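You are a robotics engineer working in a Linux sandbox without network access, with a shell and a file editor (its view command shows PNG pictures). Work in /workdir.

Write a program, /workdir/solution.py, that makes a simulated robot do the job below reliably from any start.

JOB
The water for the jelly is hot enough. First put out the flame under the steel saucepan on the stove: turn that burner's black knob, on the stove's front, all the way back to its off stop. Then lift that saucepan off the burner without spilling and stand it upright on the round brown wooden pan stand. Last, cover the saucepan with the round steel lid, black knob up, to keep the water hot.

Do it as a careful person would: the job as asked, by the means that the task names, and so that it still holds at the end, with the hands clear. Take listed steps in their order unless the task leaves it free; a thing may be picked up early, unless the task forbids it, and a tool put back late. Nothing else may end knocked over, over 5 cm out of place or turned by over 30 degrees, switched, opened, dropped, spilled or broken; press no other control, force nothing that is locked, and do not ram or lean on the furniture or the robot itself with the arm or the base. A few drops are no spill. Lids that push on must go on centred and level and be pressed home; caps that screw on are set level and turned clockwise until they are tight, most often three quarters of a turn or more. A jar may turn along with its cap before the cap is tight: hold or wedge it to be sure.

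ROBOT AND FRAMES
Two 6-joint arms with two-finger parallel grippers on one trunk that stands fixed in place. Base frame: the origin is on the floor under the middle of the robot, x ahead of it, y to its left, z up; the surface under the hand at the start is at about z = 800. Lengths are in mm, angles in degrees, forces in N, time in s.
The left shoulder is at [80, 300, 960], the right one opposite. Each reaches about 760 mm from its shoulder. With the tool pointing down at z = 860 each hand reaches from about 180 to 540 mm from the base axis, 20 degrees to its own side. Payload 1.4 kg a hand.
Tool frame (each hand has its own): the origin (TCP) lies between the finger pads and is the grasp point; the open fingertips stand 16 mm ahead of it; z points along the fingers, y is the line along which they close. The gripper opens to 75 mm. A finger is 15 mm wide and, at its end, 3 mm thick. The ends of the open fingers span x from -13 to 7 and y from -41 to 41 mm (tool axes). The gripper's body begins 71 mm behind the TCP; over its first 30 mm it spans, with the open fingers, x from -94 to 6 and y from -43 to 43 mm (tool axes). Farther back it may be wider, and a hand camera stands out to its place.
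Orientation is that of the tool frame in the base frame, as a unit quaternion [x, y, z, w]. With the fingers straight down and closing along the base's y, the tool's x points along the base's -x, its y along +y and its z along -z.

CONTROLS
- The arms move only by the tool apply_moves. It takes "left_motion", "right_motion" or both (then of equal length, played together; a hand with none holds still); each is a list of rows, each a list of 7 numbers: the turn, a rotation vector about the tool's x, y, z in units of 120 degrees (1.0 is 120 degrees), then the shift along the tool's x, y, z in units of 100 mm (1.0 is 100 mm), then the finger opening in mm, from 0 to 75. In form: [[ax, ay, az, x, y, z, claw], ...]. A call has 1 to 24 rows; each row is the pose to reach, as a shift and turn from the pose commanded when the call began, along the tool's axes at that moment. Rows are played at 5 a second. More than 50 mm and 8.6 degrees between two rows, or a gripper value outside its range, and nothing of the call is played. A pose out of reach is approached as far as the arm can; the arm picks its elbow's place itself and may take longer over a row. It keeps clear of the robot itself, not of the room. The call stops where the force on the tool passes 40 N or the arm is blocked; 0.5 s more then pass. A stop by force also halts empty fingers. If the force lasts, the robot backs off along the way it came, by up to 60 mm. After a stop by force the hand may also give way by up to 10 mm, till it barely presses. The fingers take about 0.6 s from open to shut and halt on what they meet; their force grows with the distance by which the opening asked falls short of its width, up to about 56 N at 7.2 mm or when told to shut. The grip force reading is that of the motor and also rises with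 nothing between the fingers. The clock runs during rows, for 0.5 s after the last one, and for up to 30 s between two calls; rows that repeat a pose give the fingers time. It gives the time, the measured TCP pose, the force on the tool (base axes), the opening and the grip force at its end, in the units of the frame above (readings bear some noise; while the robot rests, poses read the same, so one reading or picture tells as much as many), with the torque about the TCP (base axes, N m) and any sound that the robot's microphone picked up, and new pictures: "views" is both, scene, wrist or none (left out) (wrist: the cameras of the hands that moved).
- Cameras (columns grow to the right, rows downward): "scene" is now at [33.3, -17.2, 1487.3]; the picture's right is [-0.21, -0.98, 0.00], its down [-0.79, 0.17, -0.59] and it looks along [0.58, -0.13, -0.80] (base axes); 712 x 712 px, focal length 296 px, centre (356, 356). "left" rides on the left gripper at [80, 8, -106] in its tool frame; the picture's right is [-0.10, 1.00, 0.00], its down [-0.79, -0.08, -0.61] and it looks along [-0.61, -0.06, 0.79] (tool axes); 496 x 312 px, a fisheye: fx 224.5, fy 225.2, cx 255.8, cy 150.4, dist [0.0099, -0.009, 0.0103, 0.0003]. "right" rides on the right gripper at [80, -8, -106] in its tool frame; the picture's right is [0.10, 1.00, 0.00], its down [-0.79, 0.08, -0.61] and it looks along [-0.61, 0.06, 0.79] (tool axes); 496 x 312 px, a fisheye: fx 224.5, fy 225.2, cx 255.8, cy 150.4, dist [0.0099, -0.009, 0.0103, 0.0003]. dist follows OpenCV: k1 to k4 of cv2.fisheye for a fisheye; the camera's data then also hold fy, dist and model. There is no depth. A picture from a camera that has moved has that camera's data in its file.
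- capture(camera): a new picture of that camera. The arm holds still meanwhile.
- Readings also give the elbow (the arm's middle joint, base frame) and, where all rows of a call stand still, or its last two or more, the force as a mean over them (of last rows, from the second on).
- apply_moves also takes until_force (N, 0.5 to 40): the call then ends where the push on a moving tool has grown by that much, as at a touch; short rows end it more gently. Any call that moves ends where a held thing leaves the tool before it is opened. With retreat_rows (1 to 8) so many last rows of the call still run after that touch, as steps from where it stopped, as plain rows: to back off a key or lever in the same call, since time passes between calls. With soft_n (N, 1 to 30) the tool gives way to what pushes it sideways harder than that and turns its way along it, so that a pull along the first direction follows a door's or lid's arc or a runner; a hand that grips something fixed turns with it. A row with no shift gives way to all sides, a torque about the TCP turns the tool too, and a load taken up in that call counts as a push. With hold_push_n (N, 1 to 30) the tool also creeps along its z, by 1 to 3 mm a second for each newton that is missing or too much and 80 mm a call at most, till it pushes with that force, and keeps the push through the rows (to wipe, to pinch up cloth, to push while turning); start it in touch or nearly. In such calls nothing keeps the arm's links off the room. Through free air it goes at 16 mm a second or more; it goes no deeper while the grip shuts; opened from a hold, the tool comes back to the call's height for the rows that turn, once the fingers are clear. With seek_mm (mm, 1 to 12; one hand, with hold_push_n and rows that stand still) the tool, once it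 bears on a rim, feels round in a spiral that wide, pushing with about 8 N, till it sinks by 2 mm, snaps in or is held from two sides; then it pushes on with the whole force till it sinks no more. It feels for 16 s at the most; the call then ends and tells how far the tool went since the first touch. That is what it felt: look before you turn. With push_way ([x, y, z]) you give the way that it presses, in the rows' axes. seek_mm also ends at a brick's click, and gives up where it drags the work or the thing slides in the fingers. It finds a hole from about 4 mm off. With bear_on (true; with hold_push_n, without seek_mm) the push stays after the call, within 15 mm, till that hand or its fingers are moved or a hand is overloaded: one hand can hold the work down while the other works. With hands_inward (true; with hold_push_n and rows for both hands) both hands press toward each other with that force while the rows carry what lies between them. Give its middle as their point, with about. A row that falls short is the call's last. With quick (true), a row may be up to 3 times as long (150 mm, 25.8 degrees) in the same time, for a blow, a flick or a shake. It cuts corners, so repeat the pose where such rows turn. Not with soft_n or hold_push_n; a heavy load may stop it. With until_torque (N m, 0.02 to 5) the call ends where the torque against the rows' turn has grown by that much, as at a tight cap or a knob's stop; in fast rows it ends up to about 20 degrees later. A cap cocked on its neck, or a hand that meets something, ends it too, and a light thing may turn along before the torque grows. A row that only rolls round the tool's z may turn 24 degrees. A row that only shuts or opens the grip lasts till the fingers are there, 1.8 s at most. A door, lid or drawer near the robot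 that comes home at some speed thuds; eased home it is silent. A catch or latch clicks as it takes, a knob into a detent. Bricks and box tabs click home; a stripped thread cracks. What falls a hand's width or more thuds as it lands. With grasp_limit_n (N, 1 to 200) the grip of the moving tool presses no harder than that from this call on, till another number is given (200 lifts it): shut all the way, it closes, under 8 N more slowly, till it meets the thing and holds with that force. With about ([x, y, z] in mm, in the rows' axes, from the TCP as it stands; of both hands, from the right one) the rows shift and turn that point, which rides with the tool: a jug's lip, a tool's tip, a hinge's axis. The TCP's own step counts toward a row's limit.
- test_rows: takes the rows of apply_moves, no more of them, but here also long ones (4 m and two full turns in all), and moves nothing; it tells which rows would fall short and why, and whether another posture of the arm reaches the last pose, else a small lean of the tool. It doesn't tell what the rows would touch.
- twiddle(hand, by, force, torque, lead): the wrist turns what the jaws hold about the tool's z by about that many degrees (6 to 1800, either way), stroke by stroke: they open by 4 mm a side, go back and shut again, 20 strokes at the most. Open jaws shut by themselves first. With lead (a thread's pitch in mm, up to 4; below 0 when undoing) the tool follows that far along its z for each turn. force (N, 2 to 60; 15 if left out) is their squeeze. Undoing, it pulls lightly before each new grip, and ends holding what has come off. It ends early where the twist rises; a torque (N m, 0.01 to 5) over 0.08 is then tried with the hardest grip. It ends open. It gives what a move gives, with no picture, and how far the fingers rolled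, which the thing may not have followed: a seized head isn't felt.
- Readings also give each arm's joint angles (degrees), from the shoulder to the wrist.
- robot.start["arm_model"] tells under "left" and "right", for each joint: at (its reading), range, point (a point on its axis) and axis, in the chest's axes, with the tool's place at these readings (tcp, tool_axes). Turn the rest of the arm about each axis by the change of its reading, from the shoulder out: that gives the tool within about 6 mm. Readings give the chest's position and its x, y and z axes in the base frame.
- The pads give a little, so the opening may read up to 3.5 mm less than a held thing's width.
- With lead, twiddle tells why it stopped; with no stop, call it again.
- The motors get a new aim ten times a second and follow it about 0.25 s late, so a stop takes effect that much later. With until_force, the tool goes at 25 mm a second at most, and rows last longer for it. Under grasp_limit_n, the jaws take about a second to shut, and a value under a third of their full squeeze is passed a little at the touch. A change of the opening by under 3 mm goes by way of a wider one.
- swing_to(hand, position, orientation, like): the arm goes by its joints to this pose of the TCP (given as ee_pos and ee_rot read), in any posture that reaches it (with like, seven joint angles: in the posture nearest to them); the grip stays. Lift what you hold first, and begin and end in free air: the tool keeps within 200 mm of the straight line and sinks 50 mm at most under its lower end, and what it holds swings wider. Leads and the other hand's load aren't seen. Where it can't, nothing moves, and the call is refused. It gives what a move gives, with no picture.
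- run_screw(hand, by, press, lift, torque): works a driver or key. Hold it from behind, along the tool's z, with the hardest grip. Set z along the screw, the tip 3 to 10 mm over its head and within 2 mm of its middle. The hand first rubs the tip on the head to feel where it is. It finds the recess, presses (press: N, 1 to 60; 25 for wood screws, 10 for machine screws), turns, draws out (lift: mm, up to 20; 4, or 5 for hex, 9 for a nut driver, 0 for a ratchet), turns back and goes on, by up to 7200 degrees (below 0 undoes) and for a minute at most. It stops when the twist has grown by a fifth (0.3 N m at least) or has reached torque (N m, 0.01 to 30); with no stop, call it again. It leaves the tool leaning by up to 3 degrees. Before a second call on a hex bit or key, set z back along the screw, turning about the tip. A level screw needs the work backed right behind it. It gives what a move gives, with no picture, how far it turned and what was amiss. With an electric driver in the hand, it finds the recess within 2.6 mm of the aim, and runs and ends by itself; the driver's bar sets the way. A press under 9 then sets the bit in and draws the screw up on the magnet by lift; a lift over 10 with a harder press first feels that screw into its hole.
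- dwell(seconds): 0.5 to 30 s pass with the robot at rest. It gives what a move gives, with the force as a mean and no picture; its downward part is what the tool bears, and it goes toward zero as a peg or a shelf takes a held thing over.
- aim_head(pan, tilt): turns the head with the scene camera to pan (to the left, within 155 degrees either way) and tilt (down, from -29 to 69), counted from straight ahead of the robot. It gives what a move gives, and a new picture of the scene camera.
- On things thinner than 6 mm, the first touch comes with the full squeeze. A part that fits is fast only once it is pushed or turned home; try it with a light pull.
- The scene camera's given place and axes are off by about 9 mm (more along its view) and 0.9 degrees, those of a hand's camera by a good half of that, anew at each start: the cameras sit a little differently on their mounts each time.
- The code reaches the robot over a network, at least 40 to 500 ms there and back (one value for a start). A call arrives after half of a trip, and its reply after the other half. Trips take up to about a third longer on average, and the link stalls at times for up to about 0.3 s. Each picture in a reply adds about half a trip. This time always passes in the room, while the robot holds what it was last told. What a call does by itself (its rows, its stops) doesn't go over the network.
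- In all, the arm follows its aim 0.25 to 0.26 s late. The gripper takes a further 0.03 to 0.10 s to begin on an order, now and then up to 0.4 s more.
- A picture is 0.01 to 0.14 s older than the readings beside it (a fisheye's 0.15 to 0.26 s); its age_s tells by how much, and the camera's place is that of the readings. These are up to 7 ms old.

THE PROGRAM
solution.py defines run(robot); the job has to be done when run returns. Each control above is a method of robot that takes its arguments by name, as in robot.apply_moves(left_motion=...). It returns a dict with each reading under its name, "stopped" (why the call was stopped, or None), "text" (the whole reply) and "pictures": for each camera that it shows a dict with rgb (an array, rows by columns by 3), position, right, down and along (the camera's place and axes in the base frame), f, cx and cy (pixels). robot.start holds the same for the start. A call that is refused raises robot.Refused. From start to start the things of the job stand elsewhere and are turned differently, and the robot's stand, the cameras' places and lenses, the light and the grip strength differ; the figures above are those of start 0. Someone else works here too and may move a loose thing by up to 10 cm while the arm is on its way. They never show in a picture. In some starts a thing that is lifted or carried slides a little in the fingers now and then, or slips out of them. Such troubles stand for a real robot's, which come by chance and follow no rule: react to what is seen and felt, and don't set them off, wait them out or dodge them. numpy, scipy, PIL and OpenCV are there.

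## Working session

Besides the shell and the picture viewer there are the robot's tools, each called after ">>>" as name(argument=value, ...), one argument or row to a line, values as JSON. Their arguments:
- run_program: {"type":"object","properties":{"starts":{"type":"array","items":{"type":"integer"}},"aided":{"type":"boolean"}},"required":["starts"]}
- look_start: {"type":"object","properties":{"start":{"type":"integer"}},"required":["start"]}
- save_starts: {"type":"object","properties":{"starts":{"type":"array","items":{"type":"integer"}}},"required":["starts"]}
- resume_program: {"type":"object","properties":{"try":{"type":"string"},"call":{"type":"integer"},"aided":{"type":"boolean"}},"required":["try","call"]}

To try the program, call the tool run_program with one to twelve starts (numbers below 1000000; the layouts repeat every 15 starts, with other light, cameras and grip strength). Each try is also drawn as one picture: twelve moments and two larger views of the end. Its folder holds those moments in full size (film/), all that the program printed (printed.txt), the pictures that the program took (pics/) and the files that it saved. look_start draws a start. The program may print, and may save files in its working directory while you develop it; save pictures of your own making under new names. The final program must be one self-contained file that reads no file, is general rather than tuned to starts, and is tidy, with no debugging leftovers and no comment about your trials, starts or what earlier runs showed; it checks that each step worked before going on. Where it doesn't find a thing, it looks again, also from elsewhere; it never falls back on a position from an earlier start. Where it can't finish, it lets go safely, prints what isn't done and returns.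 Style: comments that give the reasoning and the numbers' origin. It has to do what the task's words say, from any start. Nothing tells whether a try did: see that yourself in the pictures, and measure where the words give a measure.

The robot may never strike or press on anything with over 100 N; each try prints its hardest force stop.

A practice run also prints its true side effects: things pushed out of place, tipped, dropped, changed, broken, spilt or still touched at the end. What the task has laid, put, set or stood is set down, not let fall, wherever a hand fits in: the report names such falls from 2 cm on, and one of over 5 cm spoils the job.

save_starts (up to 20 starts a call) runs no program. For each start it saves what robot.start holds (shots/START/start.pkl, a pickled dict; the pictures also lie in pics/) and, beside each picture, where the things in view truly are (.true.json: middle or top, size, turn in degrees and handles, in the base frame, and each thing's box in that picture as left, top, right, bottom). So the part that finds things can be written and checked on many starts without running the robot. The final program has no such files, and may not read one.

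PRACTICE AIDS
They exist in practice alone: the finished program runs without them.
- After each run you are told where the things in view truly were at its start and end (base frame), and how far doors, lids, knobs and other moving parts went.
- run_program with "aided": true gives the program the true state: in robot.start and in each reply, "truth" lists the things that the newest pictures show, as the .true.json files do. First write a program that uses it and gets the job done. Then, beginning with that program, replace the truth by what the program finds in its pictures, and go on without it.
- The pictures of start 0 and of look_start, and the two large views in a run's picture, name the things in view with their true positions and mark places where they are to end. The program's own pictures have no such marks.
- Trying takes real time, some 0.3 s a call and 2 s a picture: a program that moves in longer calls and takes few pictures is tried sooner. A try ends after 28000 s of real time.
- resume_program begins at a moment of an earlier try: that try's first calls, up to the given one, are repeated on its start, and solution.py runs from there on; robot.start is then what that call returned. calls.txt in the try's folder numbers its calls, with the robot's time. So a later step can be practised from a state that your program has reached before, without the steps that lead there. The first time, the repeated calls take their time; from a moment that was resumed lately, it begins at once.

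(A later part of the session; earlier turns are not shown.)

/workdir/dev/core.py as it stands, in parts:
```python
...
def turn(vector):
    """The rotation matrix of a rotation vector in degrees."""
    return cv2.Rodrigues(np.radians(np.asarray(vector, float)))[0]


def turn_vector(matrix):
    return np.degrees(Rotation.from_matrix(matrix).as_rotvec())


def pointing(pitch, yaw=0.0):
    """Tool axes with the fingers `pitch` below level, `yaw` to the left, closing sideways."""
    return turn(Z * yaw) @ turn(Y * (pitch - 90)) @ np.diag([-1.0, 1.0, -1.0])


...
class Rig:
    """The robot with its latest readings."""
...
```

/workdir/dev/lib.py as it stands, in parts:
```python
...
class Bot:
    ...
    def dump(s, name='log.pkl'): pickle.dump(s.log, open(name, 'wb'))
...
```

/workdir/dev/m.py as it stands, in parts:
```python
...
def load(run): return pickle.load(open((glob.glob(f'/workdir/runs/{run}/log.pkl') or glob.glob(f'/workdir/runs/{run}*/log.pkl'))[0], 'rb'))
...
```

```bash
cd /workdir/dev; cat see.py things.py rec.py; cat build.sh show.sh brief.py
```

```text
# ---------------------------------------------------------------- finding outlines in pictures
#
# A thing is found by laying its outline into a picture and moving it until it lies on edges.
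# An outline is a list of parts (kind, points, tangents) in the thing's own frame, running
# anticlockwise as the camera sees it. The kind tells how the inside differs from the outside.
# A model is a function that gives the outline as seen from an eye, also in the thing's frame.

# The step from outside to inside that makes a plain edge: grey levels, for "brown" per cent of warmth.
PLAIN_STEP = {"bright": 15, "line": 15, "dark": -6, "black": -15, "brown": 5}


def arc(radius, z=0.0, first=0.0, last=360.0, count=48):
    """A level circle, or its part from one bearing to another."""
    angle = np.radians(np.linspace(first, last, count, endpoint=False))[:, None]
    outward = np.cos(angle) * X + np.sin(angle) * Y
    return radius * outward + z * Z, np.cross(Z, outward) * np.sign(last - first)


def lines(ends, count=12):
    first, last = np.moveaxis(np.asarray(ends, float), 1, 0)[:, :, None]
    points = first + (last - first) * np.linspace(0, 1, count)[:, None]
    return points.reshape(-1, 3), np.repeat(unit(last - first)[:, 0], count, axis=0)


def silhouette(corners, eye, count=48):
    """The outline of a convex body."""
    rays = corners - eye
    ahead = unit(rays.mean(axis=0))
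    right = unit(np.cross(ahead, Z))
    flat = rays @ np.c_[right, np.cross(ahead, right)] / (rays @ ahead)[:, None]
    ring = cv2.convexHull(flat.astype(np.float32), clockwise=True, returnPoints=False)[:, 0]
    ring = np.r_[ring, ring[0]]
    way = np.r_[0, np.cumsum(np.linalg.norm(np.diff(flat[ring], axis=0), axis=1))]
    side, share = np.divmod(np.interp((np.arange(count) + 0.5) / count * way[-1], way, range(len(ring))), 1)
    first, last = corners[ring[side.astype(int)]], corners[ring[side.astype(int) + 1]]
    return first + (last - first) * share[:, None], unit(last - first)


def grid(*spans):
    """Changes of a pose, given as (reach to either side, step) for shifts along and turns about x, y and z."""
    ticks = [step * np.arange(-(reach // step), reach // step + 1) for reach, step in spans]
    return np.stack(np.meshgrid(*ticks, *[[0.0]] * (6 - len(spans))), axis=-1).reshape(-1, 6)


def changed(pose, change):
    """A pose shifted and turned in its own axes; also for many changes at once."""
    return (pose[0] + change[..., :3] @ pose[1].T,
            pose[1] @ Rotation.from_rotvec(change[..., 3:], degrees=True).as_matrix())


class View:
    """A picture with its camera."""

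    def __init__(self, picture, eye_error=0.0):
        self.camera = picture
        self.eye = np.array(picture["position"]) - eye_error
        self.axes = np.array([picture["right"], picture["down"], picture["along"]])
        self.rgb = cv2.GaussianBlur(picture["rgb"].astype(np.float32), (0, 0), 0.7)
        self.grey = self.rgb.mean(axis=2)
        # Red against blue, in per cent of the brightness, so that shade and glare change it little.
        red, _, blue = cv2.split(cv2.GaussianBlur(self.rgb, (0, 0), 0.8))
        self.warmth = 100 * (red - blue) / (red + blue + 20)

    def project(self, points):
        camera = self.camera
        x, y, z = np.moveaxis((points - self.eye) @ self.axes.T, -1, 0)
        if camera.get("model") == "fisheye":
            off_axis = np.hypot(x, y) + 1e-9
            angle = np.arctan2(off_axis, z)
            scale = angle * np.polyval([*camera["dist"][::-1], 1], angle ** 2) / off_axis
        else:
            scale = 1 / z
        return np.stack([camera["cx"] + camera["f"] * x * scale,
                         camera["cy"] + camera.get("fy", camera["f"]) * y * scale], axis=-1)

    def read(self, image, pixels):
        """An image's values between its pixels; NaN outside it."""
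        return map_coordinates(image, [pixels[..., 1], pixels[..., 0]], order=1, cval=np.nan)

    def at(self, image, points):
        return self.read(image, self.project(points))

    def rings(self, image, centre, *radii):
        """An image's values on level circles, as far as they are in view."""
        values = self.at(image, np.concatenate([centre + arc(radius)[0] for radius in radii]))
        return np.nan_to_num(values, nan=np.nanmedian(values) if np.isfinite(values).any() else 1.0)

    def trace(self, points, tangents, pose):
        """Where a part of an outline lies in the picture, and its outward normals there."""
        place, axes = pose[0][..., None, :], np.swapaxes(pose[1], -1, -2)
        pixels = self.project(place + points @ axes)
        along = unit(self.project(place + (points + tangents) @ axes) - pixels)
        return pixels, np.stack([-along[..., 1], along[..., 0]], axis=-1)

    def contrast(self, kind, pixels, normals):
        """How much an edge of this kind shows at these places; 1 is a plain one."""
        image = self.warmth if kind == "brown" else self.grey
        inner, outer = self.read(image, pixels - 1.5 * normals), self.read(image, pixels + 1.5 * normals)
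        if kind == "line":  # brighter than both sides, and more than a mere step between them
            inner, outer = self.read(image, pixels), (inner + outer) / 2 + abs(inner - outer) / 4
        return np.nan_to_num((inner - outer) / PLAIN_STEP[kind])

    def outline(self, model, pose):
        return model((self.eye - pose[0]) @ pose[1])

    def search(self, model, pose, changes, tries=3, distance=20):
        """The few changed poses, some way apart, at which most of the outline lies on edges."""
        outline, scores = self.outline(model, pose), []
        for part in np.array_split(changes, len(changes) // 2000 + 1):
            poses = changed(pose, part)
            scores.append(sum(np.tanh(self.contrast(kind, *self.trace(points, tangents, poses))).sum(axis=1)
                              for kind, points, tangents in outline))
        scores = np.concatenate(scores)
        for _ in range(tries):
            best = changes[np.argmax(scores)]
            yield changed(pose, best)
            scores[np.linalg.norm(changes - best, axis=1) < distance] = -np.inf

    def shows(self, model, place):
        """The share of an upright outline that lies on edges at this place, give or take 4 mm."""
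        pose = next(self.search(model, (place, UPRIGHT), grid((4, 2), (4, 2))))
        return np.mean([np.tanh(self.contrast(kind, *self.trace(points, tangents, pose))).mean()
                        for kind, points, tangents in self.outline(model, pose)])

    def edges(self, outline, pose, reach):
        """The edge within `reach` pixels of each point of an outline, with its normal and a weight."""
        steps, found = np.linspace(-reach, reach, 25)[:, None], []
        for kind, points, tangents in outline:
            pixels, normals = self.trace(points, tangents, pose)
            contrast = self.contrast(kind, pixels + steps[..., None] * normals, normals)
            best = np.argmax(contrast * (1 - 0.3 * (steps / reach) ** 2), axis=0)
            weight = np.tanh(contrast[best, range(len(best))].clip(0)) * (abs(steps[best, 0]) < reach)
            found.append((points, pixels + steps[best] * normals, normals, weight))
        return [np.concatenate(column) for column in zip(*found)]

    def fit(self, model, pose, slack, reaches):
        """Pull a model onto the edges near it; it may turn by about `slack` degrees.

        Returns the share of the outline that then lies on an edge, and the pose.
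        """
        spread = np.r_[30, 30, 30, np.ones(3) * slack]

        def misfit(numbers):
            place, axes = changed(pose, numbers * spread)
            return ((self.project(place + points @ axes.T) - pixels) * normals).sum(axis=1)

        numbers, fitted = np.zeros(6), pose
        for reach in reaches:
            points, pixels, normals, weight = self.edges(self.outline(model, fitted), fitted, reach)
            numbers = least_squares(lambda numbers: np.r_[weight * misfit(numbers), 0.5 * numbers],
                                    numbers, loss="cauchy", f_scale=max(0.7, reach / 4), max_nfev=15).x
            fitted = changed(pose, numbers * spread)
        return float(np.mean(weight * (abs(misfit(numbers)) < 1))), fitted

    def find(self, model, pose, changes, slack=0.0, reaches=(4, 2.5, 1.5, 1.5), **options):
        """Support and pose of the likely places of a model, the best first."""
        fits = [self.fit(model, rough, slack, reaches) for rough in self.search(model, pose, changes, **options)]
        return sorted(fits, key=lambda fit: -fit[0])


# ---------------------------------------------------------------- the things
#
# The sizes are those of this kitchen's things, measured in the cameras' pictures.

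BURNER_TOP, STAND_TOP = COUNTER + 112, COUNTER + 13
STOVE_TOP, STOVE_BEFORE_BURNER = COUNTER + 80, 170
KNOB_HEIGHT, KNOB_BEFORE_BURNER = COUNTER + 56, 180
KNOB_AXES = np.c_[-Y, Z, -X]  # z out of the stove's front

# The pan's frame: the origin in the middle of its rim, x toward the handle, z up.
PAN_HEIGHT = 80
PAN_WEIGHT, PAN_WEIGHT_AT = 8.4, np.array([8, 0, -42])  # N with the water, from the joints' sag
HANDLE_MIDDLE, HANDLE_AXES = np.array([150, 0, 14]), turn(Y * -14)

# The lid's frame: the origin in the middle of its knob's head, z up.
LID_RADIUS, LID_EDGE = 78, -26
LID_ON_COUNTER, LID_OVER_RIM = COUNTER + 28, 26


def handle_points(along, across=0.0, up=0.0):
    return HANDLE_MIDDLE + np.stack(np.broadcast_arrays(along, across, up), axis=-1) @ HANDLE_AXES.T


def handle_line(pan):
    """Points along the middle of the handle, in the base frame."""
    return pan[0] + handle_points(np.arange(-75, 61, 15)) @ pan[1].T


def ring_model(kind, radius, z=0.0):
    return lambda eye: [(kind, *arc(radius, z))]


LID_MODEL = ring_model("bright", LID_RADIUS, LID_EDGE)


def rim_model(eye):
    """From close by, the pan's rim is a bright bead, 3.8 mm thick, with an edge to either side."""
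    points, tangents = arc(71.5, -1.9)
    across = 1.9 * unit(np.cross(points - eye, tangents))
    return [("bright", points + across, tangents), ("bright", points - across, -tangents)]


def fingers_model(gap):
    """The lower and upper edge of each finger's tip, in the tool frame."""
    y = gap / 2
    edges = np.array([[[6, y + 6.5, -10], [6, y + 2, 14]], [[-1, y, 14], [-23, y, -10]]])
    return lambda eye: [("black", *lines(np.r_[edges, edges[:, ::-1] * [1, -1, 1]]))]


def pan_body_model(eye):
    """The pan from beside its handle: far rim, wall under the near rim, copper foot and both flanks."""
    front = bearing(eye)
    left, right = (turn(Z * (front + side * np.degrees(np.arccos(66 / np.hypot(*eye[:2]))))) @ X * 66
                   for side in (-1, 1))
    return [("line", *arc(72, 0, front + 85, front + 290, 16)),
            ("dark", *arc(72, -2, front + 10, front - 75, 12)),
            ("brown", *arc(60, -67, front + 60, front - 68, 16)),
            ("dark", *lines([[left - 8 * Z, left - 55 * Z], [right - 55 * Z, right - 20 * Z]], 8))]


def pan_model(eye):
    """With the handle, a rounded bar that narrows at its end. That end tells the most, so it counts extra."""
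    around = np.radians(np.arange(15, 360, 30))
    across, up = (np.sign(part) * abs(part) ** 0.5 / 2 for part in (np.cos(around), np.sin(around)))
    corners = np.concatenate([handle_points(along, width * across, thickness * up)
                              for along, width, thickness in ((-55, 28, 13.5), (45, 30, 13.7), (60, 20, 11.6))])
    end = lines([[handle_points(60, 9.5, -4), handle_points(60, 9.5, 4)]], 10)
    return pan_body_model(eye) + [("dark", *silhouette(corners, eye)), ("black", *end)]


# ---------------------------------------------------------------- seen from the head
#
# These places are up to 30 mm off, but alike for things that lie near each other.

FRONT_OF_COUNTER = np.array([450, 0]), (190, 520)  # where the arms reach: middle and half sizes
TOP_OF_STOVE = np.array([790, 0]), (170, 520)


def near(place, reach=130):
    """An area that takes in a thing which someone has moved by up to 100 mm."""
    return place, (reach, reach)


def round_things(view, model, height, area, least=0.55):
    """Places of level circles at this height, the plainest first."""
    start, shifts = area[0], grid(*[(reach, 4) for reach in area[1]])
    for support, (place, _) in view.find(model, (at_height(start, height), UPRIGHT), shifts, tries=8, distance=30):
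        # The fit takes the distance from the size; the known height tells it better and checks the size.
        scale = (height - view.eye[2]) / (place[2] - view.eye[2])
        if support > least and abs(scale - 1) < 0.07:
            yield view.eye + (place - view.eye) * scale


def find_pan(view, foot=BURNER_TOP, area=TOP_OF_STOVE):
    """The rim is a bright line. Gives its middle."""
    return next(round_things(view, ring_model("line", 72), foot + PAN_HEIGHT, area), None)


def brown_discs(view, area):
    """Warmer in colour than the counter. Half of the outline will do, so the pan may hide the rest."""
    return round_things(view, ring_model("brown", 73), STAND_TOP, area, least=0.45)


def find_stand(view):
    """A brown disc that is even inside but for a shadow, which a plate of fruit is not."""
    for place in brown_discs(view, FRONT_OF_COUNTER):
        dark, light = np.percentile(view.rings(view.grey, place, 5, 20, 40, 60), (5, 95))
        cold, warm = np.percentile(view.rings(view.warmth, place, 5, 20, 40, 60), (10, 90))
        outside = np.median(view.rings(view.warmth, place, 90))
        if light < 3.3 * dark and warm - cold < 12 and (warm + cold) / 2 > outside + 2.5:
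            return place
    return None


def follow_stand(view, stand, beyond=0):
    """Where the stand is now, if it shows more than `beyond` mm from its last place; else that place."""
    place = next(brown_discs(view, near(stand)), stand)
    note('      stand', place - stand)  #DEV
    return place if apart(place, stand) > beyond else stand


def find_lid(view, height=LID_ON_COUNTER, area=FRONT_OF_COUNTER, pan=None):
    """A bright disc with a darker knob over its middle, not to be mixed up with the open pan. Gives the knob."""
    for place in round_things(view, ring_model("bright", LID_RADIUS + 1), height + LID_EDGE, area):
        knob, steel = place - LID_EDGE * Z, np.percentile(view.rings(view.grey, place, 40, 60), 25)
        bright = steel > 1.6 * np.median(view.rings(view.grey, place, 95))
        if bright and view.shows(ring_model("black", 15), knob) > 0.7 and (pan is None or apart(place, pan) > 120):
            return knob
    return None


def bare_counter(view):
    """A test of points on the counter: grain and glare change by less than 4 grey levels a pixel, edges by more."""
    colours = cv2.GaussianBlur(view.rgb, (0, 0), 1.2)
    slope = np.hypot(*np.gradient(colours, axis=(0, 1))).max(axis=2)
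    return lambda points: view.at(slope, points) < 4


# ---------------------------------------------------------------- seen from a hand
#
# These poses share the errors of the arm's readings, so they are right for the hand that saw them.

def see(arm, name, finder):
    """Look with a hand's camera; if the thing does not show, once more from further back."""
    for last in (False, True):
        view = arm.look()
        pose = finder(view)
        if pose is not None:
            return view, pose
        if not last:
            arm.back_off(30)
    raise Failed(f"the {arm.side} hand does not see the {name}")


def best_pose(fits, least):
    support, pose = fits[0]
    note('      fit', [round(f[0], 2) for f in fits])  #DEV
    return pose if support > least else None


def see_knob(arm, guess):
    """The middle of the knob's round base, and how many degrees its pointer is from off (straight down)."""
    view, (centre, _) = see(arm, "knob", lambda view: best_pose(view.find(
        ring_model("dark", 22.5), (guess, KNOB_AXES), grid((60, 2.5), (40, 2.5), (36, 12)), distance=15), 0.72))
    angles = np.arange(-32, 144)
    spin = np.radians(angles)[:, None, None]
    rays = np.linspace(16.5, 21, 6)[:, None] * (-Z * np.cos(spin) - Y * np.sin(spin))
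    light = view.at(view.grey, centre + rays).mean(axis=1)
    # The pointer is a thin pale mark: brighter than the knob 12 degrees to either side.
    peak = np.nan_to_num(light[12:-12] - np.maximum(light[:-24], light[24:]))
    note('      knob', centre - TRUTH.get('left burner knob', {}).get('centre', centre), angles[12 + peak.argmax()], round(peak.max()), 'true', TRUTH.get('left burner knob', {}).get('now'))  #DEV
    return centre, angles[12 + peak.argmax()] if peak.max() > 5 else None


def see_pan(arm, guess, turned=3):
    """First the body, then the handle, which may be `turned` by so many degrees from the guess."""
    def finder(view):
        _, body = view.find(pan_body_model, guess, grid((36, 12), (48, 4), (60, 3)), slack=3)[0]
        body = body[0], leaning(body[1][:, 2], guess[1][:, 2]) @ guess[1]
        turns = grid((0, 1), (0, 1), (0, 1), (3, 3), (6, 0.5), (turned, 1))
        return best_pose(view.find(pan_model, body, turns, slack=3, distance=3), 0.58)

    return see(arm, "pan's handle", finder)


def flame_shows(view, pan):
    """Whether the gap under the near half of the pan's foot is deep blue."""
    front = bearing((view.eye - pan[0]) @ pan[1])
    gap = np.concatenate([arc(55, -PAN_HEIGHT - depth, front - 60, front + 60)[0] for depth in (4, 8, 12)])
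    note('      flame', np.mean(view.at(view.warmth, pan[0] + gap @ pan[1].T) < -28))  #DEV
    return np.mean(view.at(view.warmth, pan[0] + gap @ pan[1].T) < -28) > 0.2


def level_fits(view, model, guess, changes):
    """Fits of a round thing. It may tip, but not spin, which would let its points slide along the outline."""
    return view.find(model, guess, changes, slack=(6, 6, 0), reaches=(12, 8, 5, 3, 2, 1.5), distance=10)


def see_level(arm, name, model, guess, reach=16):
    """A round thing that lies about level below the hand, within `reach` mm of the guess."""
    changes = grid((reach, reach / 12), (reach, reach / 12), (reach / 2, reach / 8))
    return see(arm, name, lambda view: best_pose(level_fits(view, model, guess, changes), 0.58))[1]


def see_lid_in_hand(arm, held):
    """The lid's pose in the tool frame. Gripped by its round knob, it can tip and slide."""
    view = arm.look()
    if arm.gap < 8:
        raise Failed("the lid has slipped out of the fingers")
    place, tool = arm.pose
    guess = place + tool @ held[0], tool @ held[1]
    lid = best_pose(level_fits(view, LID_MODEL, guess, grid((8, 4), (8, 4), (12, 4), (28, 4), (28, 4))), 0.5)
    return held if lid is None else ((lid[0] - place) @ tool, tool.T @ lid[1])


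# ---- dev recorder
import pickle, sys, traceback
np.set_printoptions(precision=1, suppress=True, linewidth=200)
LOG = []; TRUTH = {}; DEV = []
def note(*a):
    if not DEV: DEV.append(open('dev.txt', 'w'))
    print(*a, file=DEV[0], flush=True)
def tp(name='steel saucepan'):
    t = TRUTH.get(name)
    if not t: return
    if name == 'steel saucepan':
        h = np.array(t['handles'][0]); note('       TRUE pan axis', (h - turn(Z * (t['yaw'] + 2.3)) @ X * 150)[:2], 'handle', h, 'tilt', t['tilt'], 'yaw', t['yaw'], 'z', t['foot_top_z'])
    else: note('       TRUE', name, *[t[k] for k in ('centre', 'tilt', 'foot_top_z', 'now') if k in t])
class Rec:
    def __init__(s, robot):
        s.r = robot; s.start = robot.start; s.Refused = robot.Refused
        s.keep('start', {}, robot.start, '')
    def keep(s, name, kw, rep, who):
        for t in rep.get('truth') or []: TRUTH[t['name']] = t
        LOG.append(dict(name=name, kw=kw, rep=rep, who=who))
        h = kw.get('hand') or ('left' if 'left_motion' in kw else 'right' if 'right_motion' in kw else None)
        line = f"{len(LOG)-1:3d} t={rep.get('t')} {who} {name}"
        if h:
            line += f" {h[0]}{len(kw.get(h+'_motion', []))} p={rep[h+'_ee_pos']} gap={rep[h+'_finger_gap']} F={rep[h+'_wrist_force']}"
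        if rep.get('pictures'): line += ' PIC'
        if rep.get('stopped'): line += ' STOP ' + rep['stopped'][:110]
        for k in rep:
            if 'sound' in k or 'hear' in k: line += f' {k}={rep[k]}'
        note(line)
    def __getattr__(s, name):
        def f(**kw):
            rep = getattr(s.r, name)(**kw)
            st = [fr.name for fr in traceback.extract_stack()[:-1]]
            st = [n for n in st[st.index('run') + 1:] if n not in ('run', 'call', 'play', 'look', 'arrive', '<lambda>')]
            s.keep(name, kw, rep, '>'.join(st))
            return rep
        return f
_run = run
def run(robot):
    try: _run(Rec(robot))
    finally: pickle.dump(LOG, open('log.pkl', 'wb'))
cd /workdir/dev; cat core.py see.py things.py job.py rec.py > ../solution.py; python3 -m pyflakes ../solution.py 2>/dev/null; python3 -c "import ast;ast.parse(open('../solution.py').read())"
# compact dev log
awk '/STOP/ || /sound/ || !/^ *[0-9]+ t=/ {sub(/^ +/,""); print n": "$0} /^ *[0-9]+ t=/ {n=$1}' /workdir/runs/$1/dev.txt | cut -c1-150
# one line per run: key measures
import sys,re,glob,os
for d in sorted(glob.glob(f'/workdir/runs/{sys.argv[1]}_*'),key=lambda d:int(d.split('start')[-1])):
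    t=open(d+'/dev.txt').read(); g=lambda p:re.findall(p,t); c=lambda x:re.sub(r'\s+',' ',x).replace('[ ','[')
    fits=[float(x) for x in g(r'fit \[([\d.]+)')]
    print(os.path.basename(d)[4:],'eye',g(r'eye .*\] ([\d.]+)'),'strokes',len(g('knob gap')),'minfit',sorted(fits)[:2],'aside',[c(x) for x in g(r'aside (.*)')],'plan',g(r'plan (.*)')[-1:],'hover',[c(x) for x in g(r'rim at hover (.*)')],'end',[c(x) for x in g(r'rim at end (.*)')],'laid',[c(x)[:22] for x in g(r'laid (.*)')],'lid',[c(x) for x in g(r'lid at end (.*)')],g('MISHAP (.*)'),g('STOP (.*)'))
```

```bash
cd /workdir/dev; python3 brief.py 016; grep -n "lift_lid" ../runs/016_start5/dev.txt | head -30 | cut -c1-170; ls ../runs/016_start5; python3 - <<'E'
import pickle
L=pickle.load(open('/workdir/runs/016_start5/log.pkl','rb'))
for i,e in enumerate(L):
    if 'lift_lid' in e['who'] and e['name']=='apply_moves' and i<140:
        t=e['rep']['text']
        print(i,e['who'],[l for l in t.split('\n') if 'ee_' not in l and 'joint' not in l][:3])
E
```

```text
start3 eye ['0.84', '0.83'] strokes 2 minfit [0.14, 0.31] aside ['[414.1 20. 828. ]', '[374.1 60. 828. ]'] plan ['20 left [(55, -39), (55, 7)]'] hover ['[0.5 -11.1 45. ]', '[-4.9 5.4 45. ]', 'None'] end ['[-0.6 4.7 80. ]'] laid ['[2.5 1. 2.2] 0.8829374'] lid ['[4.2 3.4 26. ]'] ['the left hand does not see the lid', 'the left arm stopped in row 1 (left hand): the held thing left the tool; the commanded pose is now the measured one'] ['stopped in row 1 (left hand): the held thing left the tool; the commanded pose is now the measured one']
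start5 eye ['0.98', '0.85'] strokes 2 minfit [0.2, 0.24] aside ['[334.2 260. 828. ]'] plan ['12 right [(50, 26), (50, 46)]'] hover ['[-11.2 -4.1 45. ]'] end ['[1.3 1.1 80. ]'] laid [] lid [] ['the left hand does not see the lid', "the fingers have missed the lid's knob", "the fingers have missed the lid's knob", "the fingers have missed the lid's knob", "the fingers have missed the lid's knob", "the fingers have missed the lid's knob"] []
start9 eye ['0.91', '0.92'] strokes 2 minfit [0.71, 0.72] aside ['[377.3 -100. 828. ]'] plan ['20 left [(55, -52), (55, -15)]'] hover ['[-2.6 -0.5 45. ]', '[-6.3 -5.9 45. ]', '[-10.3 -4.9 45. ]', '[-2.8 -5.2 45. ]', '[-11.3 -5.1 45. ]', '[-4. -0.8 45. ]', '[-7.5 -6.9 45. ]', '[-3.2 -0.5 45. ]', '[-10.4 -4.8 45. ]', '[-2.9 -3.4 45. ]', '[-10. -3.6 45. ]', '[-9.4 -12.5 45. ]', '[-12.9 -3.1 45. ]', '[-2.4 -6.2 45. ]', '[-13. -4.4 45. ]', '[-4.2 -5.2 45. ]', '[-16.5 -5.5 45. ]', '[-13.9 -5.4 45. ]', '[-11.2 -10.5 45. ]', '[-19.9 -7.4 45. ]', '[-6.6 -6.9 45. ]', '[-2.3 -4.5 45. ]', '[-13.8 -4.3 45. ]', '[-0.6 -3.4 45. ]', '[-13.5 -5.5 45. ]', '[-13.3 -4.9 45. ]', '[-10.9 -13.3 45. ]', '[-12.2 -3.4 45. ]', '[-11.4 -4.6 45. ]', '[-11.4 -12. 45. ]', '[-11.5 -4. 45. ]', '[-2.2 -4.3 45. ]', '[-14.4 -5.6 45. ]', '[-14.6 -5.5 45. ]', '[-11.2 -13.4 45. ]', '[-11.2 -2.9 45. ]', '[-4.7 -3.3 45. ]', '[-10.4 -4.6 45. ]', '[-10.9 -5. 45. ]', '[-2. -5.8 45. ]', '[-13.4 -4.8 45. ]'] end ['[-56.5 -27.1 80. ]', '[-53. -25.6 80. ]', '[-54.4 -26.6 80. ]', '[-53.6 -26.6 80. ]', '[-53.8 -26.5 80. ]', '[-53.4 -26.4 80. ]'] laid [] lid [] ['the pan does not stand in the middle of its stand', 'the pan does not stand in the middle of its stand', 'the pan does not stand in the middle of its stand', 'the pan does not stand in the middle of its stand', 'the pan does not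 stand in the middle of its stand', 'the pan does not stand in the middle of its stand'] []
start10 eye ['0.99', '0.86'] strokes 2 minfit [0.66, 0.69] aside [] plan ['11 right [(45, 24), (45, 59)]'] hover ['[-26.2 -3.4 45. ]'] end ['[-7.9 2. 80. ]'] laid ['[0.2 2.1 2.4] 0.515078'] lid ['[2.3 3.7 26. ]'] [] []
77: 47 t=68.7 move_pan>lay_lid_aside>lift_lid>swing swing_to l0 p=[312.9, -72.2, 1006.0] gap=74.7 F=[-1.3, 2.5, -1.2]
78: 48 t=70.1 move_pan>lay_lid_aside>lift_lid>swing apply_moves l4 p=[313.3, -75.6, 935.4] gap=59.7 F=[-0.4, -0.3, 1.7]
79: 49 t=71.0 move_pan>lay_lid_aside>lift_lid>see_level>see apply_moves l1 p=[313.4, -75.4, 935.4] gap=59.7 F=[0.5, -0.2, 2.4] PIC
81: 50 t=72.3 move_pan>lay_lid_aside>lift_lid>move apply_moves l3 p=[333.8, -90.5, 877.3] gap=59.7 F=[-1.4, 1.2, 1.3]
82: 51 t=73.2 move_pan>lay_lid_aside>lift_lid>see_level>see apply_moves l1 p=[333.8, -90.4, 877.3] gap=59.7 F=[-0.9, -0.3, 1.2] PIC
84: 52 t=74.4 move_pan>lay_lid_aside>lift_lid>see_level>see>back_off>move apply_moves l2 p=[326.0, -77.4, 894.3] gap=59.7 F=[1.9, -4.8, 0.2]
85: 53 t=75.2 move_pan>lay_lid_aside>lift_lid>see_level>see apply_moves l1 p=[326.0, -77.4, 894.2] gap=59.7 F=[2.3, -3.5, 0.1] PIC
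160: 91 t=127.2 cover_pan>lift_lid>swing>move apply_moves r3 p=[412.2, 73.0, 991.1] gap=60.2 F=[-0.5, -1.3, -2.3]
161: 92 t=128.8 cover_pan>lift_lid>swing swing_to r0 p=[252.5, -207.1, 1007.9] gap=60.2 F=[1.6, 2.5, 2.8]
162: 93 t=130.0 cover_pan>lift_lid>swing apply_moves r4 p=[250.3, -208.2, 967.0] gap=60.2 F=[1.9, 0.1, 1.7]
163: 94 t=130.8 cover_pan>lift_lid>see_level>see apply_moves r1 p=[250.4, -208.3, 966.9] gap=60.2 F=[-0.2, 1.1, 2.3] PIC
165: 95 t=131.8 cover_pan>lift_lid>move apply_moves r4 p=[250.3, -207.9, 965.4] gap=60.2 F=[0.2, 0.2, 1.9]
166: 96 t=132.7 cover_pan>lift_lid>move apply_moves r4 p=[250.2, -207.9, 965.3] gap=60.2 F=[0.4, 1.0, 1.4]
167: 97 t=133.4 cover_pan>lift_lid>move apply_moves r4 p=[250.2, -207.9, 965.3] gap=60.2 F=[0.9, 1.0, 2.6]
168: 98 t=134.3 cover_pan>lift_lid>see_level>see apply_moves r1 p=[250.2, -207.9, 965.2] gap=60.2 F=[1.0, -0.1, 2.3] PIC
170: 99 t=135.2 cover_pan>lift_lid>move apply_moves r5 p=[250.2, -207.9, 965.2] gap=60.2 F=[0.2, 0.1, 1.7]
171:100 t=136.0 cover_pan>lift_lid>move apply_moves r5 p=[250.2, -207.9, 965.1] gap=60.2 F=[0.3, 0.6, 1.5]
172:101 t=136.9 cover_pan>lift_lid>move apply_moves r5 p=[250.1, -207.9, 965.1] gap=60.2 F=[0.9, 0.0, 1.0]
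173:102 t=137.7 cover_pan>lift_lid>see_level>see apply_moves r1 p=[250.1, -207.9, 965.0] gap=60.2 F=[0.7, 0.6, 1.4] PIC
175:103 t=138.6 cover_pan>lift_lid>move apply_moves r6 p=[250.1, -208.0, 965.0] gap=60.2 F=[0.3, 1.0, 1.7]
176:104 t=139.5 cover_pan>lift_lid>move apply_moves r6 p=[250.1, -208.0, 964.9] gap=60.2 F=[0.6, 0.1, 0.9]
177:105 t=140.3 cover_pan>lift_lid>move apply_moves r6 p=[250.1, -208.0, 964.9] gap=60.2 F=[0.3, 0.2, 1.4]
178:106 t=141.2 cover_pan>lift_lid>see_level>see apply_moves r1 p=[250.1, -208.0, 964.9] gap=60.2 F=[1.2, 1.1, 1.9] PIC
182:107 t=142.1 cover_pan>lift_lid>grip_lid>move apply_moves r6 p=[250.0, -208.3, 964.9] gap=60.2 F=[0.2, 0.1, 1.9]
183:108 t=142.9 cover_pan>lift_lid>grip_lid>move apply_moves r6 p=[250.0, -208.3, 964.9] gap=60.2 F=[0.3, 0.5, 1.5]
184:109 t=143.8 cover_pan>lift_lid>grip_lid>move apply_moves r6 p=[250.0, -208.3, 964.8] gap=60.2 F=[1.1, 0.9, 1.4]
185:110 t=147.2 cover_pan>lift_lid>grip_lid>grip apply_moves r3 p=[250.0, -208.4, 964.7] gap=0.0 F=[1.0, 0.5, 1.0]
205:123 t=162.8 cover_pan>lift_lid>swing>move apply_moves r3 p=[413.1, 74.8, 995.2] gap=59.5 F=[-1.2, -2.8, -4.4]
206:124 t=164.4 cover_pan>lift_lid>swing swing_to r0 p=[252.1, -207.2, 1007.9] gap=59.5 F=[1.8, 3.2, 3.5]
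207:125 t=165.6 cover_pan>lift_lid>swing apply_moves r4 p=[250.3, -209.3, 965.8] gap=59.5 F=[2.4, 2.3, 2.6]
calls.txt
dev.txt
film
film.png
log.pkl
pics
printed.txt
solution.py
48 move_pan>lay_lid_aside>lift_lid>swing ['t: 70.1', 'left_wrist_force: [-0.4, -0.3, 1.7]', 'left_moment: [0.09, 0.05, -0.08]']
49 move_pan>lay_lid_aside>lift_lid>see_level>see ['t: 71.0', 'left_wrist_force: [0.5, -0.2, 2.4]', 'left_mean force: [-0.65, -0.23, 1.42]']
50 move_pan>lay_lid_aside>lift_lid>move ['t: 72.3', 'left_wrist_force: [-1.4, 1.2, 1.3]', 'left_moment: [0.06, -0.01, 0.05]']
51 move_pan>lay_lid_aside>lift_lid>see_level>see ['t: 73.2', 'left_wrist_force: [-0.9, -0.3, 1.2]', 'left_mean force: [-0.01, 0.03, 1.82]']
52 move_pan>lay_lid_aside>lift_lid>see_level>see>back_off>move ['t: 74.4', 'left_wrist_force: [1.9, -4.8, 0.2]', 'left_moment: [-0.05, -0.02, 0.05]']
53 move_pan>lay_lid_aside>lift_lid>see_level>see ['t: 75.2', 'left_wrist_force: [2.3, -3.5, 0.1]', 'left_mean force: [1.76, -3.46, -0.02]']
91 cover_pan>lift_lid>swing>move ['t: 127.2', 'left_wrist_force: [1.8, 1.1, 1.0]', 'left_moment: [0.07, -0.02, 0.03]']
93 cover_pan>lift_lid>swing ['t: 130.0', 'left_wrist_force: [1.3, 1.8, 0.8]', 'left_moment: [0.05, 0.02, 0.06]']
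94 cover_pan>lift_lid>see_level>see ['t: 130.8', 'left_wrist_force: [1.9, 1.4, 0.8]', 'left_mean force: [1.82, 1.23, 0.53]']
95 cover_pan>lift_lid>move ['t: 131.8', 'left_wrist_force: [2.1, 0.4, 1.0]', 'left_moment: [0.04, -0.01, 0.04]']
96 cover_pan>lift_lid>move ['t: 132.7', 'left_wrist_force: [1.4, 1.2, -0.5]', 'left_moment: [0.04, 0.02, 0.04]']
97 cover_pan>lift_lid>move ['t: 133.4', 'left_wrist_force: [2.5, 0.7, 0.8]', 'left_moment: [0.05, -0.01, 0.01]']
98 cover_pan>lift_lid>see_level>see ['t: 134.3', 'left_wrist_force: [0.8, 0.4, 0.6]', 'left_mean force: [1.39, 1.22, 0.78]']
99 cover_pan>lift_lid>move ['t: 135.2', 'left_wrist_force: [1.6, 1.5, 0.5]', 'left_moment: [0.08, -0.01, 0.04]']
100 cover_pan>lift_lid>move ['t: 136.0', 'left_wrist_force: [2.2, 1.1, 0.6]', 'left_moment: [0.05, -0.05, 0.06]']
101 cover_pan>lift_lid>move ['t: 136.9', 'left_wrist_force: [1.3, 2.0, 0.2]', 'left_moment: [0.01, 0.0, 0.02]']
102 cover_pan>lift_lid>see_level>see ['t: 137.7', 'left_wrist_force: [1.4, 0.9, 0.8]', 'left_mean force: [1.34, 1.43, 0.57]']
103 cover_pan>lift_lid>move ['t: 138.6', 'left_wrist_force: [0.6, 1.6, 0.3]', 'left_moment: [0.07, 0.02, -0.03]']
104 cover_pan>lift_lid>move ['t: 139.5', 'left_wrist_force: [1.5, 0.8, 0.4]', 'left_moment: [0.04, 0.03, 0.04]']
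105 cover_pan>lift_lid>move ['t: 140.3', 'left_wrist_force: [2.0, 0.8, 0.5]', 'left_moment: [0.02, -0.01, 0.03]']
106 cover_pan>lift_lid>see_level>see ['t: 141.2', 'left_wrist_force: [1.3, 1.0, 1.0]', 'left_mean force: [1.29, 0.68, 0.45]']
107 cover_pan>lift_lid>grip_lid>move ['t: 142.1', 'left_wrist_force: [1.2, 1.3, 0.4]', 'left_moment: [0.04, 0.01, 0.02]']
108 cover_pan>lift_lid>grip_lid>move ['t: 142.9', 'left_wrist_force: [1.8, 1.1, 0.1]', 'left_moment: [0.04, 0.03, 0.04]']
109 cover_pan>lift_lid>grip_lid>move ['t: 143.8', 'left_wrist_force: [0.7, 0.8, 0.4]', 'left_moment: [0.07, -0.01, 0.05]']
110 cover_pan>lift_lid>grip_lid>grip ['t: 147.2', 'left_wrist_force: [1.5, 0.3, 0.3]', 'left_mean force: [1.26, 0.83, 0.26]']
123 cover_pan>lift_lid>swing>move ['t: 162.8', 'left_wrist_force: [0.3, 1.7, 0.5]', 'left_moment: [0.03, -0.06, 0.0]']
125 cover_pan>lift_lid>swing ['t: 165.6', 'left_wrist_force: [0.8, 1.7, 1.2]', 'left_moment: [0.01, -0.03, 0.01]']
126 cover_pan>lift_lid>see_level>see ['t: 166.4', 'left_wrist_force: [1.4, 2.3, -0.4]', 'left_mean force: [1.52, 1.6, 0.51]']
127 cover_pan>lift_lid>move ['t: 167.3', 'left_wrist_force: [1.5, 1.6, 0.4]', 'left_moment: [0.02, -0.07, -0.01]']
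128 cover_pan>lift_lid>move ['t: 168.1', 'left_wrist_force: [1.4, 1.5, -0.2]', 'left_moment: [0.04, -0.01, -0.01]']
129 cover_pan>lift_lid>move ['t: 168.9', 'left_wrist_force: [1.3, 0.9, 0.1]', 'left_moment: [0.01, -0.03, -0.05]']
130 cover_pan>lift_lid>see_level>see ['t: 169.8', 'left_wrist_force: [1.1, 1.9, 0.6]', 'left_mean force: [0.99, 1.68, 0.75]']
131 cover_pan>lift_lid>move ['t: 170.7', 'left_wrist_force: [0.3, 1.0, 0.6]', 'left_moment: [0.04, -0.03, -0.04]']
132 cover_pan>lift_lid>move ['t: 171.5', 'left_wrist_force: [1.5, 1.7, 0.6]', 'left_moment: [0.04, -0.04, -0.05]']
133 cover_pan>lift_lid>move ['t: 172.3', 'left_wrist_force: [1.8, 1.8, -0.6]', 'left_moment: [0.05, -0.02, -0.01]']
134 cover_pan>lift_lid>see_level>see ['t: 173.1', 'left_wrist_force: [0.2, 1.0, -0.4]', 'left_mean force: [1.02, 1.33, 0.18]']
135 cover_pan>lift_lid>move ['t: 174.1', 'left_wrist_force: [0.7, 1.0, -0.1]', 'left_moment: [0.02, -0.05, -0.03]']
136 cover_pan>lift_lid>move ['t: 174.9', 'left_wrist_force: [0.9, 1.2, 0.6]', 'left_moment: [0.01, 0.01, -0.01]']
137 cover_pan>lift_lid>move ['t: 175.7', 'left_wrist_force: [1.4, 1.3, 1.0]', 'left_moment: [-0.01, -0.02, -0.03]']
138 cover_pan>lift_lid>see_level>see ['t: 176.6', 'left_wrist_force: [1.5, 0.9, 0.0]', 'left_mean force: [0.81, 1.56, 0.51]']
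139 cover_pan>lift_lid>grip_lid>move ['t: 177.5', 'left_wrist_force: [0.8, 1.5, 0.7]', 'left_moment: [0.05, -0.03, -0.01]']
```

```bash
cd /workdir/dev; python3 - <<'E'
import pickle
L=pickle.load(open('/workdir/runs/016_start5/log.pkl','rb'))
for i in (93,95):
    print(L[i]['rep']['text'][:1500]); print([k for k in L[i]['rep']]); print('---')
print(L[0]['rep']['arm_model']['right'])
E
cat t21.py
```

```text
t: 130.0
left_ee_pos: [271.0, 512.2, 1004.6]
left_ee_rot: [-0.375, 0.901, 0.083, 0.201]
left_wrist_force: [1.3, 1.8, 0.8]
left_moment: [0.05, 0.02, 0.06]
left_finger_gap: 69.5
left_gripper_force: 0.0
left_joint angles: [-45.2, -7.5, 0.0, 106.9, 55.4, 90.0, 0.0]
left_elbow: [49.9, 289.9, 1222.0]
right_ee_pos: [250.3, -208.2, 967.0]
right_ee_rot: [-0.209, 0.916, 0.075, 0.335]
right_wrist_force: [1.9, 0.1, 1.7]
right_moment: [-0.01, 0.0, 0.02]
right_finger_gap: 60.2
right_gripper_force: 0.1
right_joint angles: [26.0, -43.4, 0.0, 141.0, 42.1, 90.3, 0.1]
right_elbow: [-85.0, -370.9, 1152.1]
right hand out of reach, approached as far as the arm can: row 3 (row 3: the arm would meet the robot's body; short by 22.0 mm and 0.0 degrees)
right joints allow a turn about the tool's z of: [130.0, -130.0]
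chest position: [-0.0, 0.1, 960.1]
chest axes: [[1.0, 0.0, 0.0], [0.0, 1.0, 0.0], [0.0, 0.0, 1.0]]
head pan, tilt: [0.0, 50.0]
['stopped', 'text', 't', 'left_ee_pos', 'left_ee_rot', 'left_wrist_force', 'left_moment', 'left_finger_gap', 'left_gripper_force', 'left_joint angles', 'left_elbow', 'right_ee_pos', 'right_ee_rot', 'right_wrist_force', 'right_moment', 'right_finger_gap', 'right_gripper_force', 'right_joint angles', 'right_elbow', 'right hand out of reach, approached as far as the arm can', "right joints allow a turn about the tool's z of", 'chest position', 'chest axes', 'head pan, tilt', 'truth', 'pictures']
---
t: 131.8
left_ee_pos: [271.0, 512.2, 1004.6]
left_ee_rot: [-0.375, 0.901, 0.083, 0.201]
left_wrist_force: [2.1, 0.4, 1.0]
left_moment: [0.04, -0.01, 0.04]
left_finger_gap: 69.5
left_gripper_force: 0.0
left_joint angles: [-45.2, -7.5, 0.0, 106.9, 55.4, 90.0, 0.0]
left_elbow: [49.9, 289.9, 1222.0]
right_ee_pos: [250.3, -207.9, 965.4]
right_ee_rot: [-0.21, 0.915, 0.075, 0.335]
right_wrist_force: [0.2, 0.2, 1.9]
right_moment: [-0.03, 0.06, 0.0]
right_finger_gap: 60.2
right_gripper_force: 0.2
right_joint angles: [26.0, -43.4, 0.0, 141.4, 41.8, 90.3, 0.1]
right_elbow: [-85.0, -370.9, 1152.1]
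right hand out of reach, approached as far as the arm can: row 1 (row 1: the arm would meet the robot's body; short by 23.0 mm and 0.0 degrees)
right joints allow a turn about the tool's z of: [130.0, -130.0]
chest position: [-0.0, 0.1, 960.1]
chest axes: [[1.0, 0.0, 0.0], [0.0, 1.0, 0.0], [0.0, 0.0, 1.0]]
head pan, tilt: [0.0, 50.0]
['stopped', 'text', 't', 'left_ee_pos', 'left_ee_rot', 'left_wrist_force', 'left_moment', 'left_finger_gap', 'left_gripper_force', 'left_joint angles', 'left_elbow', 'right_ee_pos', 'right_ee_rot', 'right_wrist_force', 'right_moment', 'right_finger_gap', 'right_gripper_force', 'right_joint angles', 'right_elbow', 'right hand out of reach, approached as far as the arm can', "right joints allow a turn about the tool's z of", 'chest position', 'chest axes', 'head pan, tilt', 'truth', 'pictures']
---
{'at': [0.07, 26.85, 0.0, 93.28, 59.89, 89.71, -0.2], 'range': [[-148.0, 173.0], [-88.0, 118.0], [0.0, 0.0], [2.0, 175.0], [-88.0, 88.0], [2.0, 178.0], [-118.0, 118.0]], 'point': [[60.0, -300.0, -40.9], [80.0, -300.0, 0.0], [80.0, -300.0, 0.0], [199.2, -299.8, 235.5], [441.2, -299.5, 164.4], [480.7, -299.5, 90.4], [441.2, -299.4, 55.1]], 'axis': [[0.0, 0.0, 1.0], [-0.0012, 1.0, 0.0], [0.0, 0.0, 0.0], [-0.0012, 1.0, 0.0], [-0.0012, 1.0, 0.0], [-1.0, -0.0012, 0.0003], [-0.0003, 0.0051, -1.0]], 'slides': [False, False, False, False, False, False, False], 'tcp': [397.2, -298.9, -75.8], 'tool_axes': [[-1.0, -0.0047, 0.0003], [-0.0047, 1.0, 0.0051], [-0.0003, 0.0051, -1.0]]}
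exec(open('dv.py').read()); exec(open('job.py').read())
import json
TRUTH={}; note=lambda *a:print(*a,end=' ')
class R0:
    def __init__(s,st): s.start=st
for n in range(15):
    st=pickle.load(open(f'../shots/{n}/start.pkl','rb')); rig=Rig(R0(st)); t0=time.time()
    T={t['name']:t for f in ('scene','left','right') for t in json.load(open(f'../shots/{n}/pics/000_{f}.true.json'))['things']}
    lid=at_height(T['saucepan lid']['centre'],828); S=at_height(T['wooden pan stand']['centre'],893); pan=pan_axis(T['steel saucepan']),turn(Z*177.3)
    k=Known(); k.burner=pan[0]; print(n,end=' ')
    note=lambda *a:None
    plan=HeldPan(rig.right,pan,hand_at_handle(pan)); tobe=plan.pan_at(plan.resting_state(S))
    note=lambda *a:print(*[str(x).strip() for x in a],end=' ')
    plan_cover(rig,k,lid,tobe); w=way_up(k,lid,tobe); print((w[1]-lid)[:2],(w[3]-lid)[:2],f'{time.time()-t0:.1f}s')
```

```bash
cd /workdir/dev; python3 - <<'E'
import pickle,glob,collections
keys=collections.Counter()
for f in sorted(glob.glob('/workdir/runs/0*/log.pkl')):
    if int(f.split('/')[3][:3])<11: continue
    try: L=pickle.load(open(f,'rb'))
    except Exception as e: print(f,e); continue
    n=0
    for i,e in enumerate(L):
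        for k in e['rep']:
            keys[k]+=1
            if 'reach' in k and n<4:
                n+=1; print(f.split('/')[3],i,e['who'],e['rep'][k][:110])
print([k for k in keys if keys[k]<500])
E
```

```text
011_start1 19 knob row 19 (row 19: the arm is stretched; short by 1.0 mm and 4.0 degrees)
011_start1 48 pan>move row 3 (row 3: the arm would meet the robot's body; short by 10.0 mm and 0.0 degrees)
011_start1 50 pan>move row 1 (row 1: the arm would meet the robot's body; short by 14.0 mm and 0.0 degrees)
011_start7 18 knob row 19 (row 19: the arm is stretched; short by 1.0 mm and 4.0 degrees)
015_start0 38 put_out_flame>turn_knob>grip row 1 (row 1: the arm can't take that pose from this posture; short by 0.0 mm and 3.0 degrees)
016_start5 93 cover_pan>lift_lid>swing row 3 (row 3: the arm would meet the robot's body; short by 22.0 mm and 0.0 degrees)
016_start5 95 cover_pan>lift_lid>move row 1 (row 1: the arm would meet the robot's body; short by 23.0 mm and 0.0 degrees)
016_start5 96 cover_pan>lift_lid>move row 1 (row 1: the arm would meet the robot's body; short by 24.0 mm and 0.0 degrees)
016_start5 97 cover_pan>lift_lid>move row 1 (row 1: the arm would meet the robot's body; short by 24.0 mm and 0.0 degrees)
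['arm_model', "left joints allow a turn about the tool's z of", 'taken', 'left_mean force', 'right_mean force', 'left hand out of reach, approached as far as the arm can', 'stopped in row 20 (left hand)', 'right hand out of reach, approached as far as the arm can', 'stops so far', 'stopped in row 6 (right hand)', 'stopped in row 24 (right hand)', 'stopped in row 3 (right hand)', 'heard', 'stopped in row 1 (left hand)']
```

```bash
cd /workdir/dev; cp ../solution.py /workdir/dev/sol_016.py; cat core.py > ../solution.py; cat >> ../solution.py <<'E'

def run(robot):
    import pickle
    rig = Rig(robot); arm = rig.right; out = []
    origin, axes = arm.aim
    def rows(poses): return [np.r_[turn_vector(axes.T @ tool) / 120, (place - origin) @ axes / 100, 60].tolist() for place, tool in poses]
    n = 0
    for pitch in (40, 50, 60, 75):
        for b in (-30, 0, 30, 60):
            for yaw in (-20, 0, 20):
                for z in (830, 900, 1005):
                    tool = pointing(pitch, b + yaw); d = turn(Z * b) @ X
                    radii = np.arange(400, 130, -15)
                    poses = [(np.array([60, -300, z]) + r * d, tool) for r in radii]
                    rep = robot.test_rows(right_motion=rows(poses))
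                    if n < 3: print(rep['text'][:900]); print([k for k in rep])
                    n += 1
                    out.append((pitch, b, yaw, z, radii, rep['text']))
    pickle.dump(out, open('map.pkl', 'wb'))
E
```

```text
(no output)
```

>>> run_program(
  starts=[5],
  aided=true,
)

```text
start 5: the program ran to its end; ended at 15 s after 144 calls; force stops 0; side effects: none; picture: runs/017_start5/film.png
truly, at the start (base frame, mm): left burner knob middle [529.0, 53.0, 856.0], turned to 90.0 degrees (shut 0.0, open 140.0); steel saucepan middle [647.0, 56.0, 970.0], turned 175.0 degrees; wooden pan stand middle [424.0, 79.0, 807.0], turned -102.0 degrees; saucepan lid middle [346.0, -119.0, 816.0], turned 100.0 degrees; blue measuring spoon middle [394.0, -315.0, 808.0], turned 7.0 degrees; right burner knob middle [529.0, -302.0, 856.0], turned to 0.0 degrees (shut 0.0, open 140.0); round cake mould middle [595.0, 365.0, 829.0], turned -90.0 degrees; drip tray middle [707.0, -301.0, 884.0], turned -90.0 degrees; burner head middle [707.0, -301.0, 884.0], turned -90.0 degrees; pan support middle [707.0, -301.0, 901.0], turned -90.0 degrees; banana slice middle [546.0, 568.0, 818.0], turned -41.0 degrees; spoilt banana slice middle [584.0, 540.0, 809.0], turned 96.0 degrees; banana slice middle [546.0, 569.0, 809.0], turned -35.0 degrees; mango cube middle [604.0, 563.0, 825.0], turned -153.0 degrees; mango cube middle [604.0, 561.0, 812.0], turned -151.0 degrees; mango cube middle [632.0, 541.0, 827.0], turned -113.0 degrees
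truly, at the end (base frame, mm): left burner knob middle [529.0, 53.0, 856.0], turned to 90.0 degrees (shut 0.0, open 140.0); steel saucepan middle [647.0, 56.0, 970.0], turned 175.0 degrees; wooden pan stand middle [424.0, 79.0, 807.0], turned -102.0 degrees; saucepan lid middle [346.0, -119.0, 816.0], turned 100.0 degrees; blue measuring spoon middle [394.0, -315.0, 808.0], turned 7.0 degrees; right burner knob middle [529.0, -302.0, 856.0], turned to 0.0 degrees (shut 0.0, open 140.0); round cake mould middle [595.0, 365.0, 829.0], turned -90.0 degrees; drip tray middle [707.0, -301.0, 884.0], turned -90.0 degrees; burner head middle [707.0, -301.0, 884.0], turned -90.0 degrees; pan support middle [707.0, -301.0, 901.0], turned -90.0 degrees; banana slice middle [546.0, 568.0, 818.0], turned -41.0 degrees; spoilt banana slice middle [584.0, 540.0, 809.0], turned 96.0 degrees; banana slice middle [546.0, 569.0, 809.0], turned -35.0 degrees; mango cube middle [604.0, 563.0, 825.0], turned -153.0 degrees; mango cube middle [604.0, 561.0, 812.0], turned -151.0 degrees; mango cube middle [632.0, 541.0, 827.0], turned -113.0 degrees
truly, parts that move: left burner knob turns from 0 (shut) to 140 (open) degrees: 90 at the start, 90 to 90 on the way, 90 at the end; right burner knob turns from 0 (shut) to 140 (open) degrees: 0 at the start, 0 to 0 on the way, 0 at the end
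right hand would fall short: row 11, 12, 13, 14, 15, 16, 17, 18 (row 11: the arm would meet the robot's body; short by 7.0 mm and 0.0 degrees; no clear posture reaches the last pose from here)
['stopped', 'text', 'right hand would fall short', 'truth', 'pictures']
right hand would fall short: row 15, 16, 17, 18 (row 15: the arm would meet the robot's body; short by 7.0 mm and 0.0 degrees; no clear posture reaches the last pose from here; it does with the tool turned by [-6.0, 7.0, -11.0] degrees about the base axes)
['stopped', 'text', 'right hand would fall short', 'truth', 'pictures']
every row is in reach
['stopped', 'text', 'every row is in reach', 'truth', 'pictures']
```

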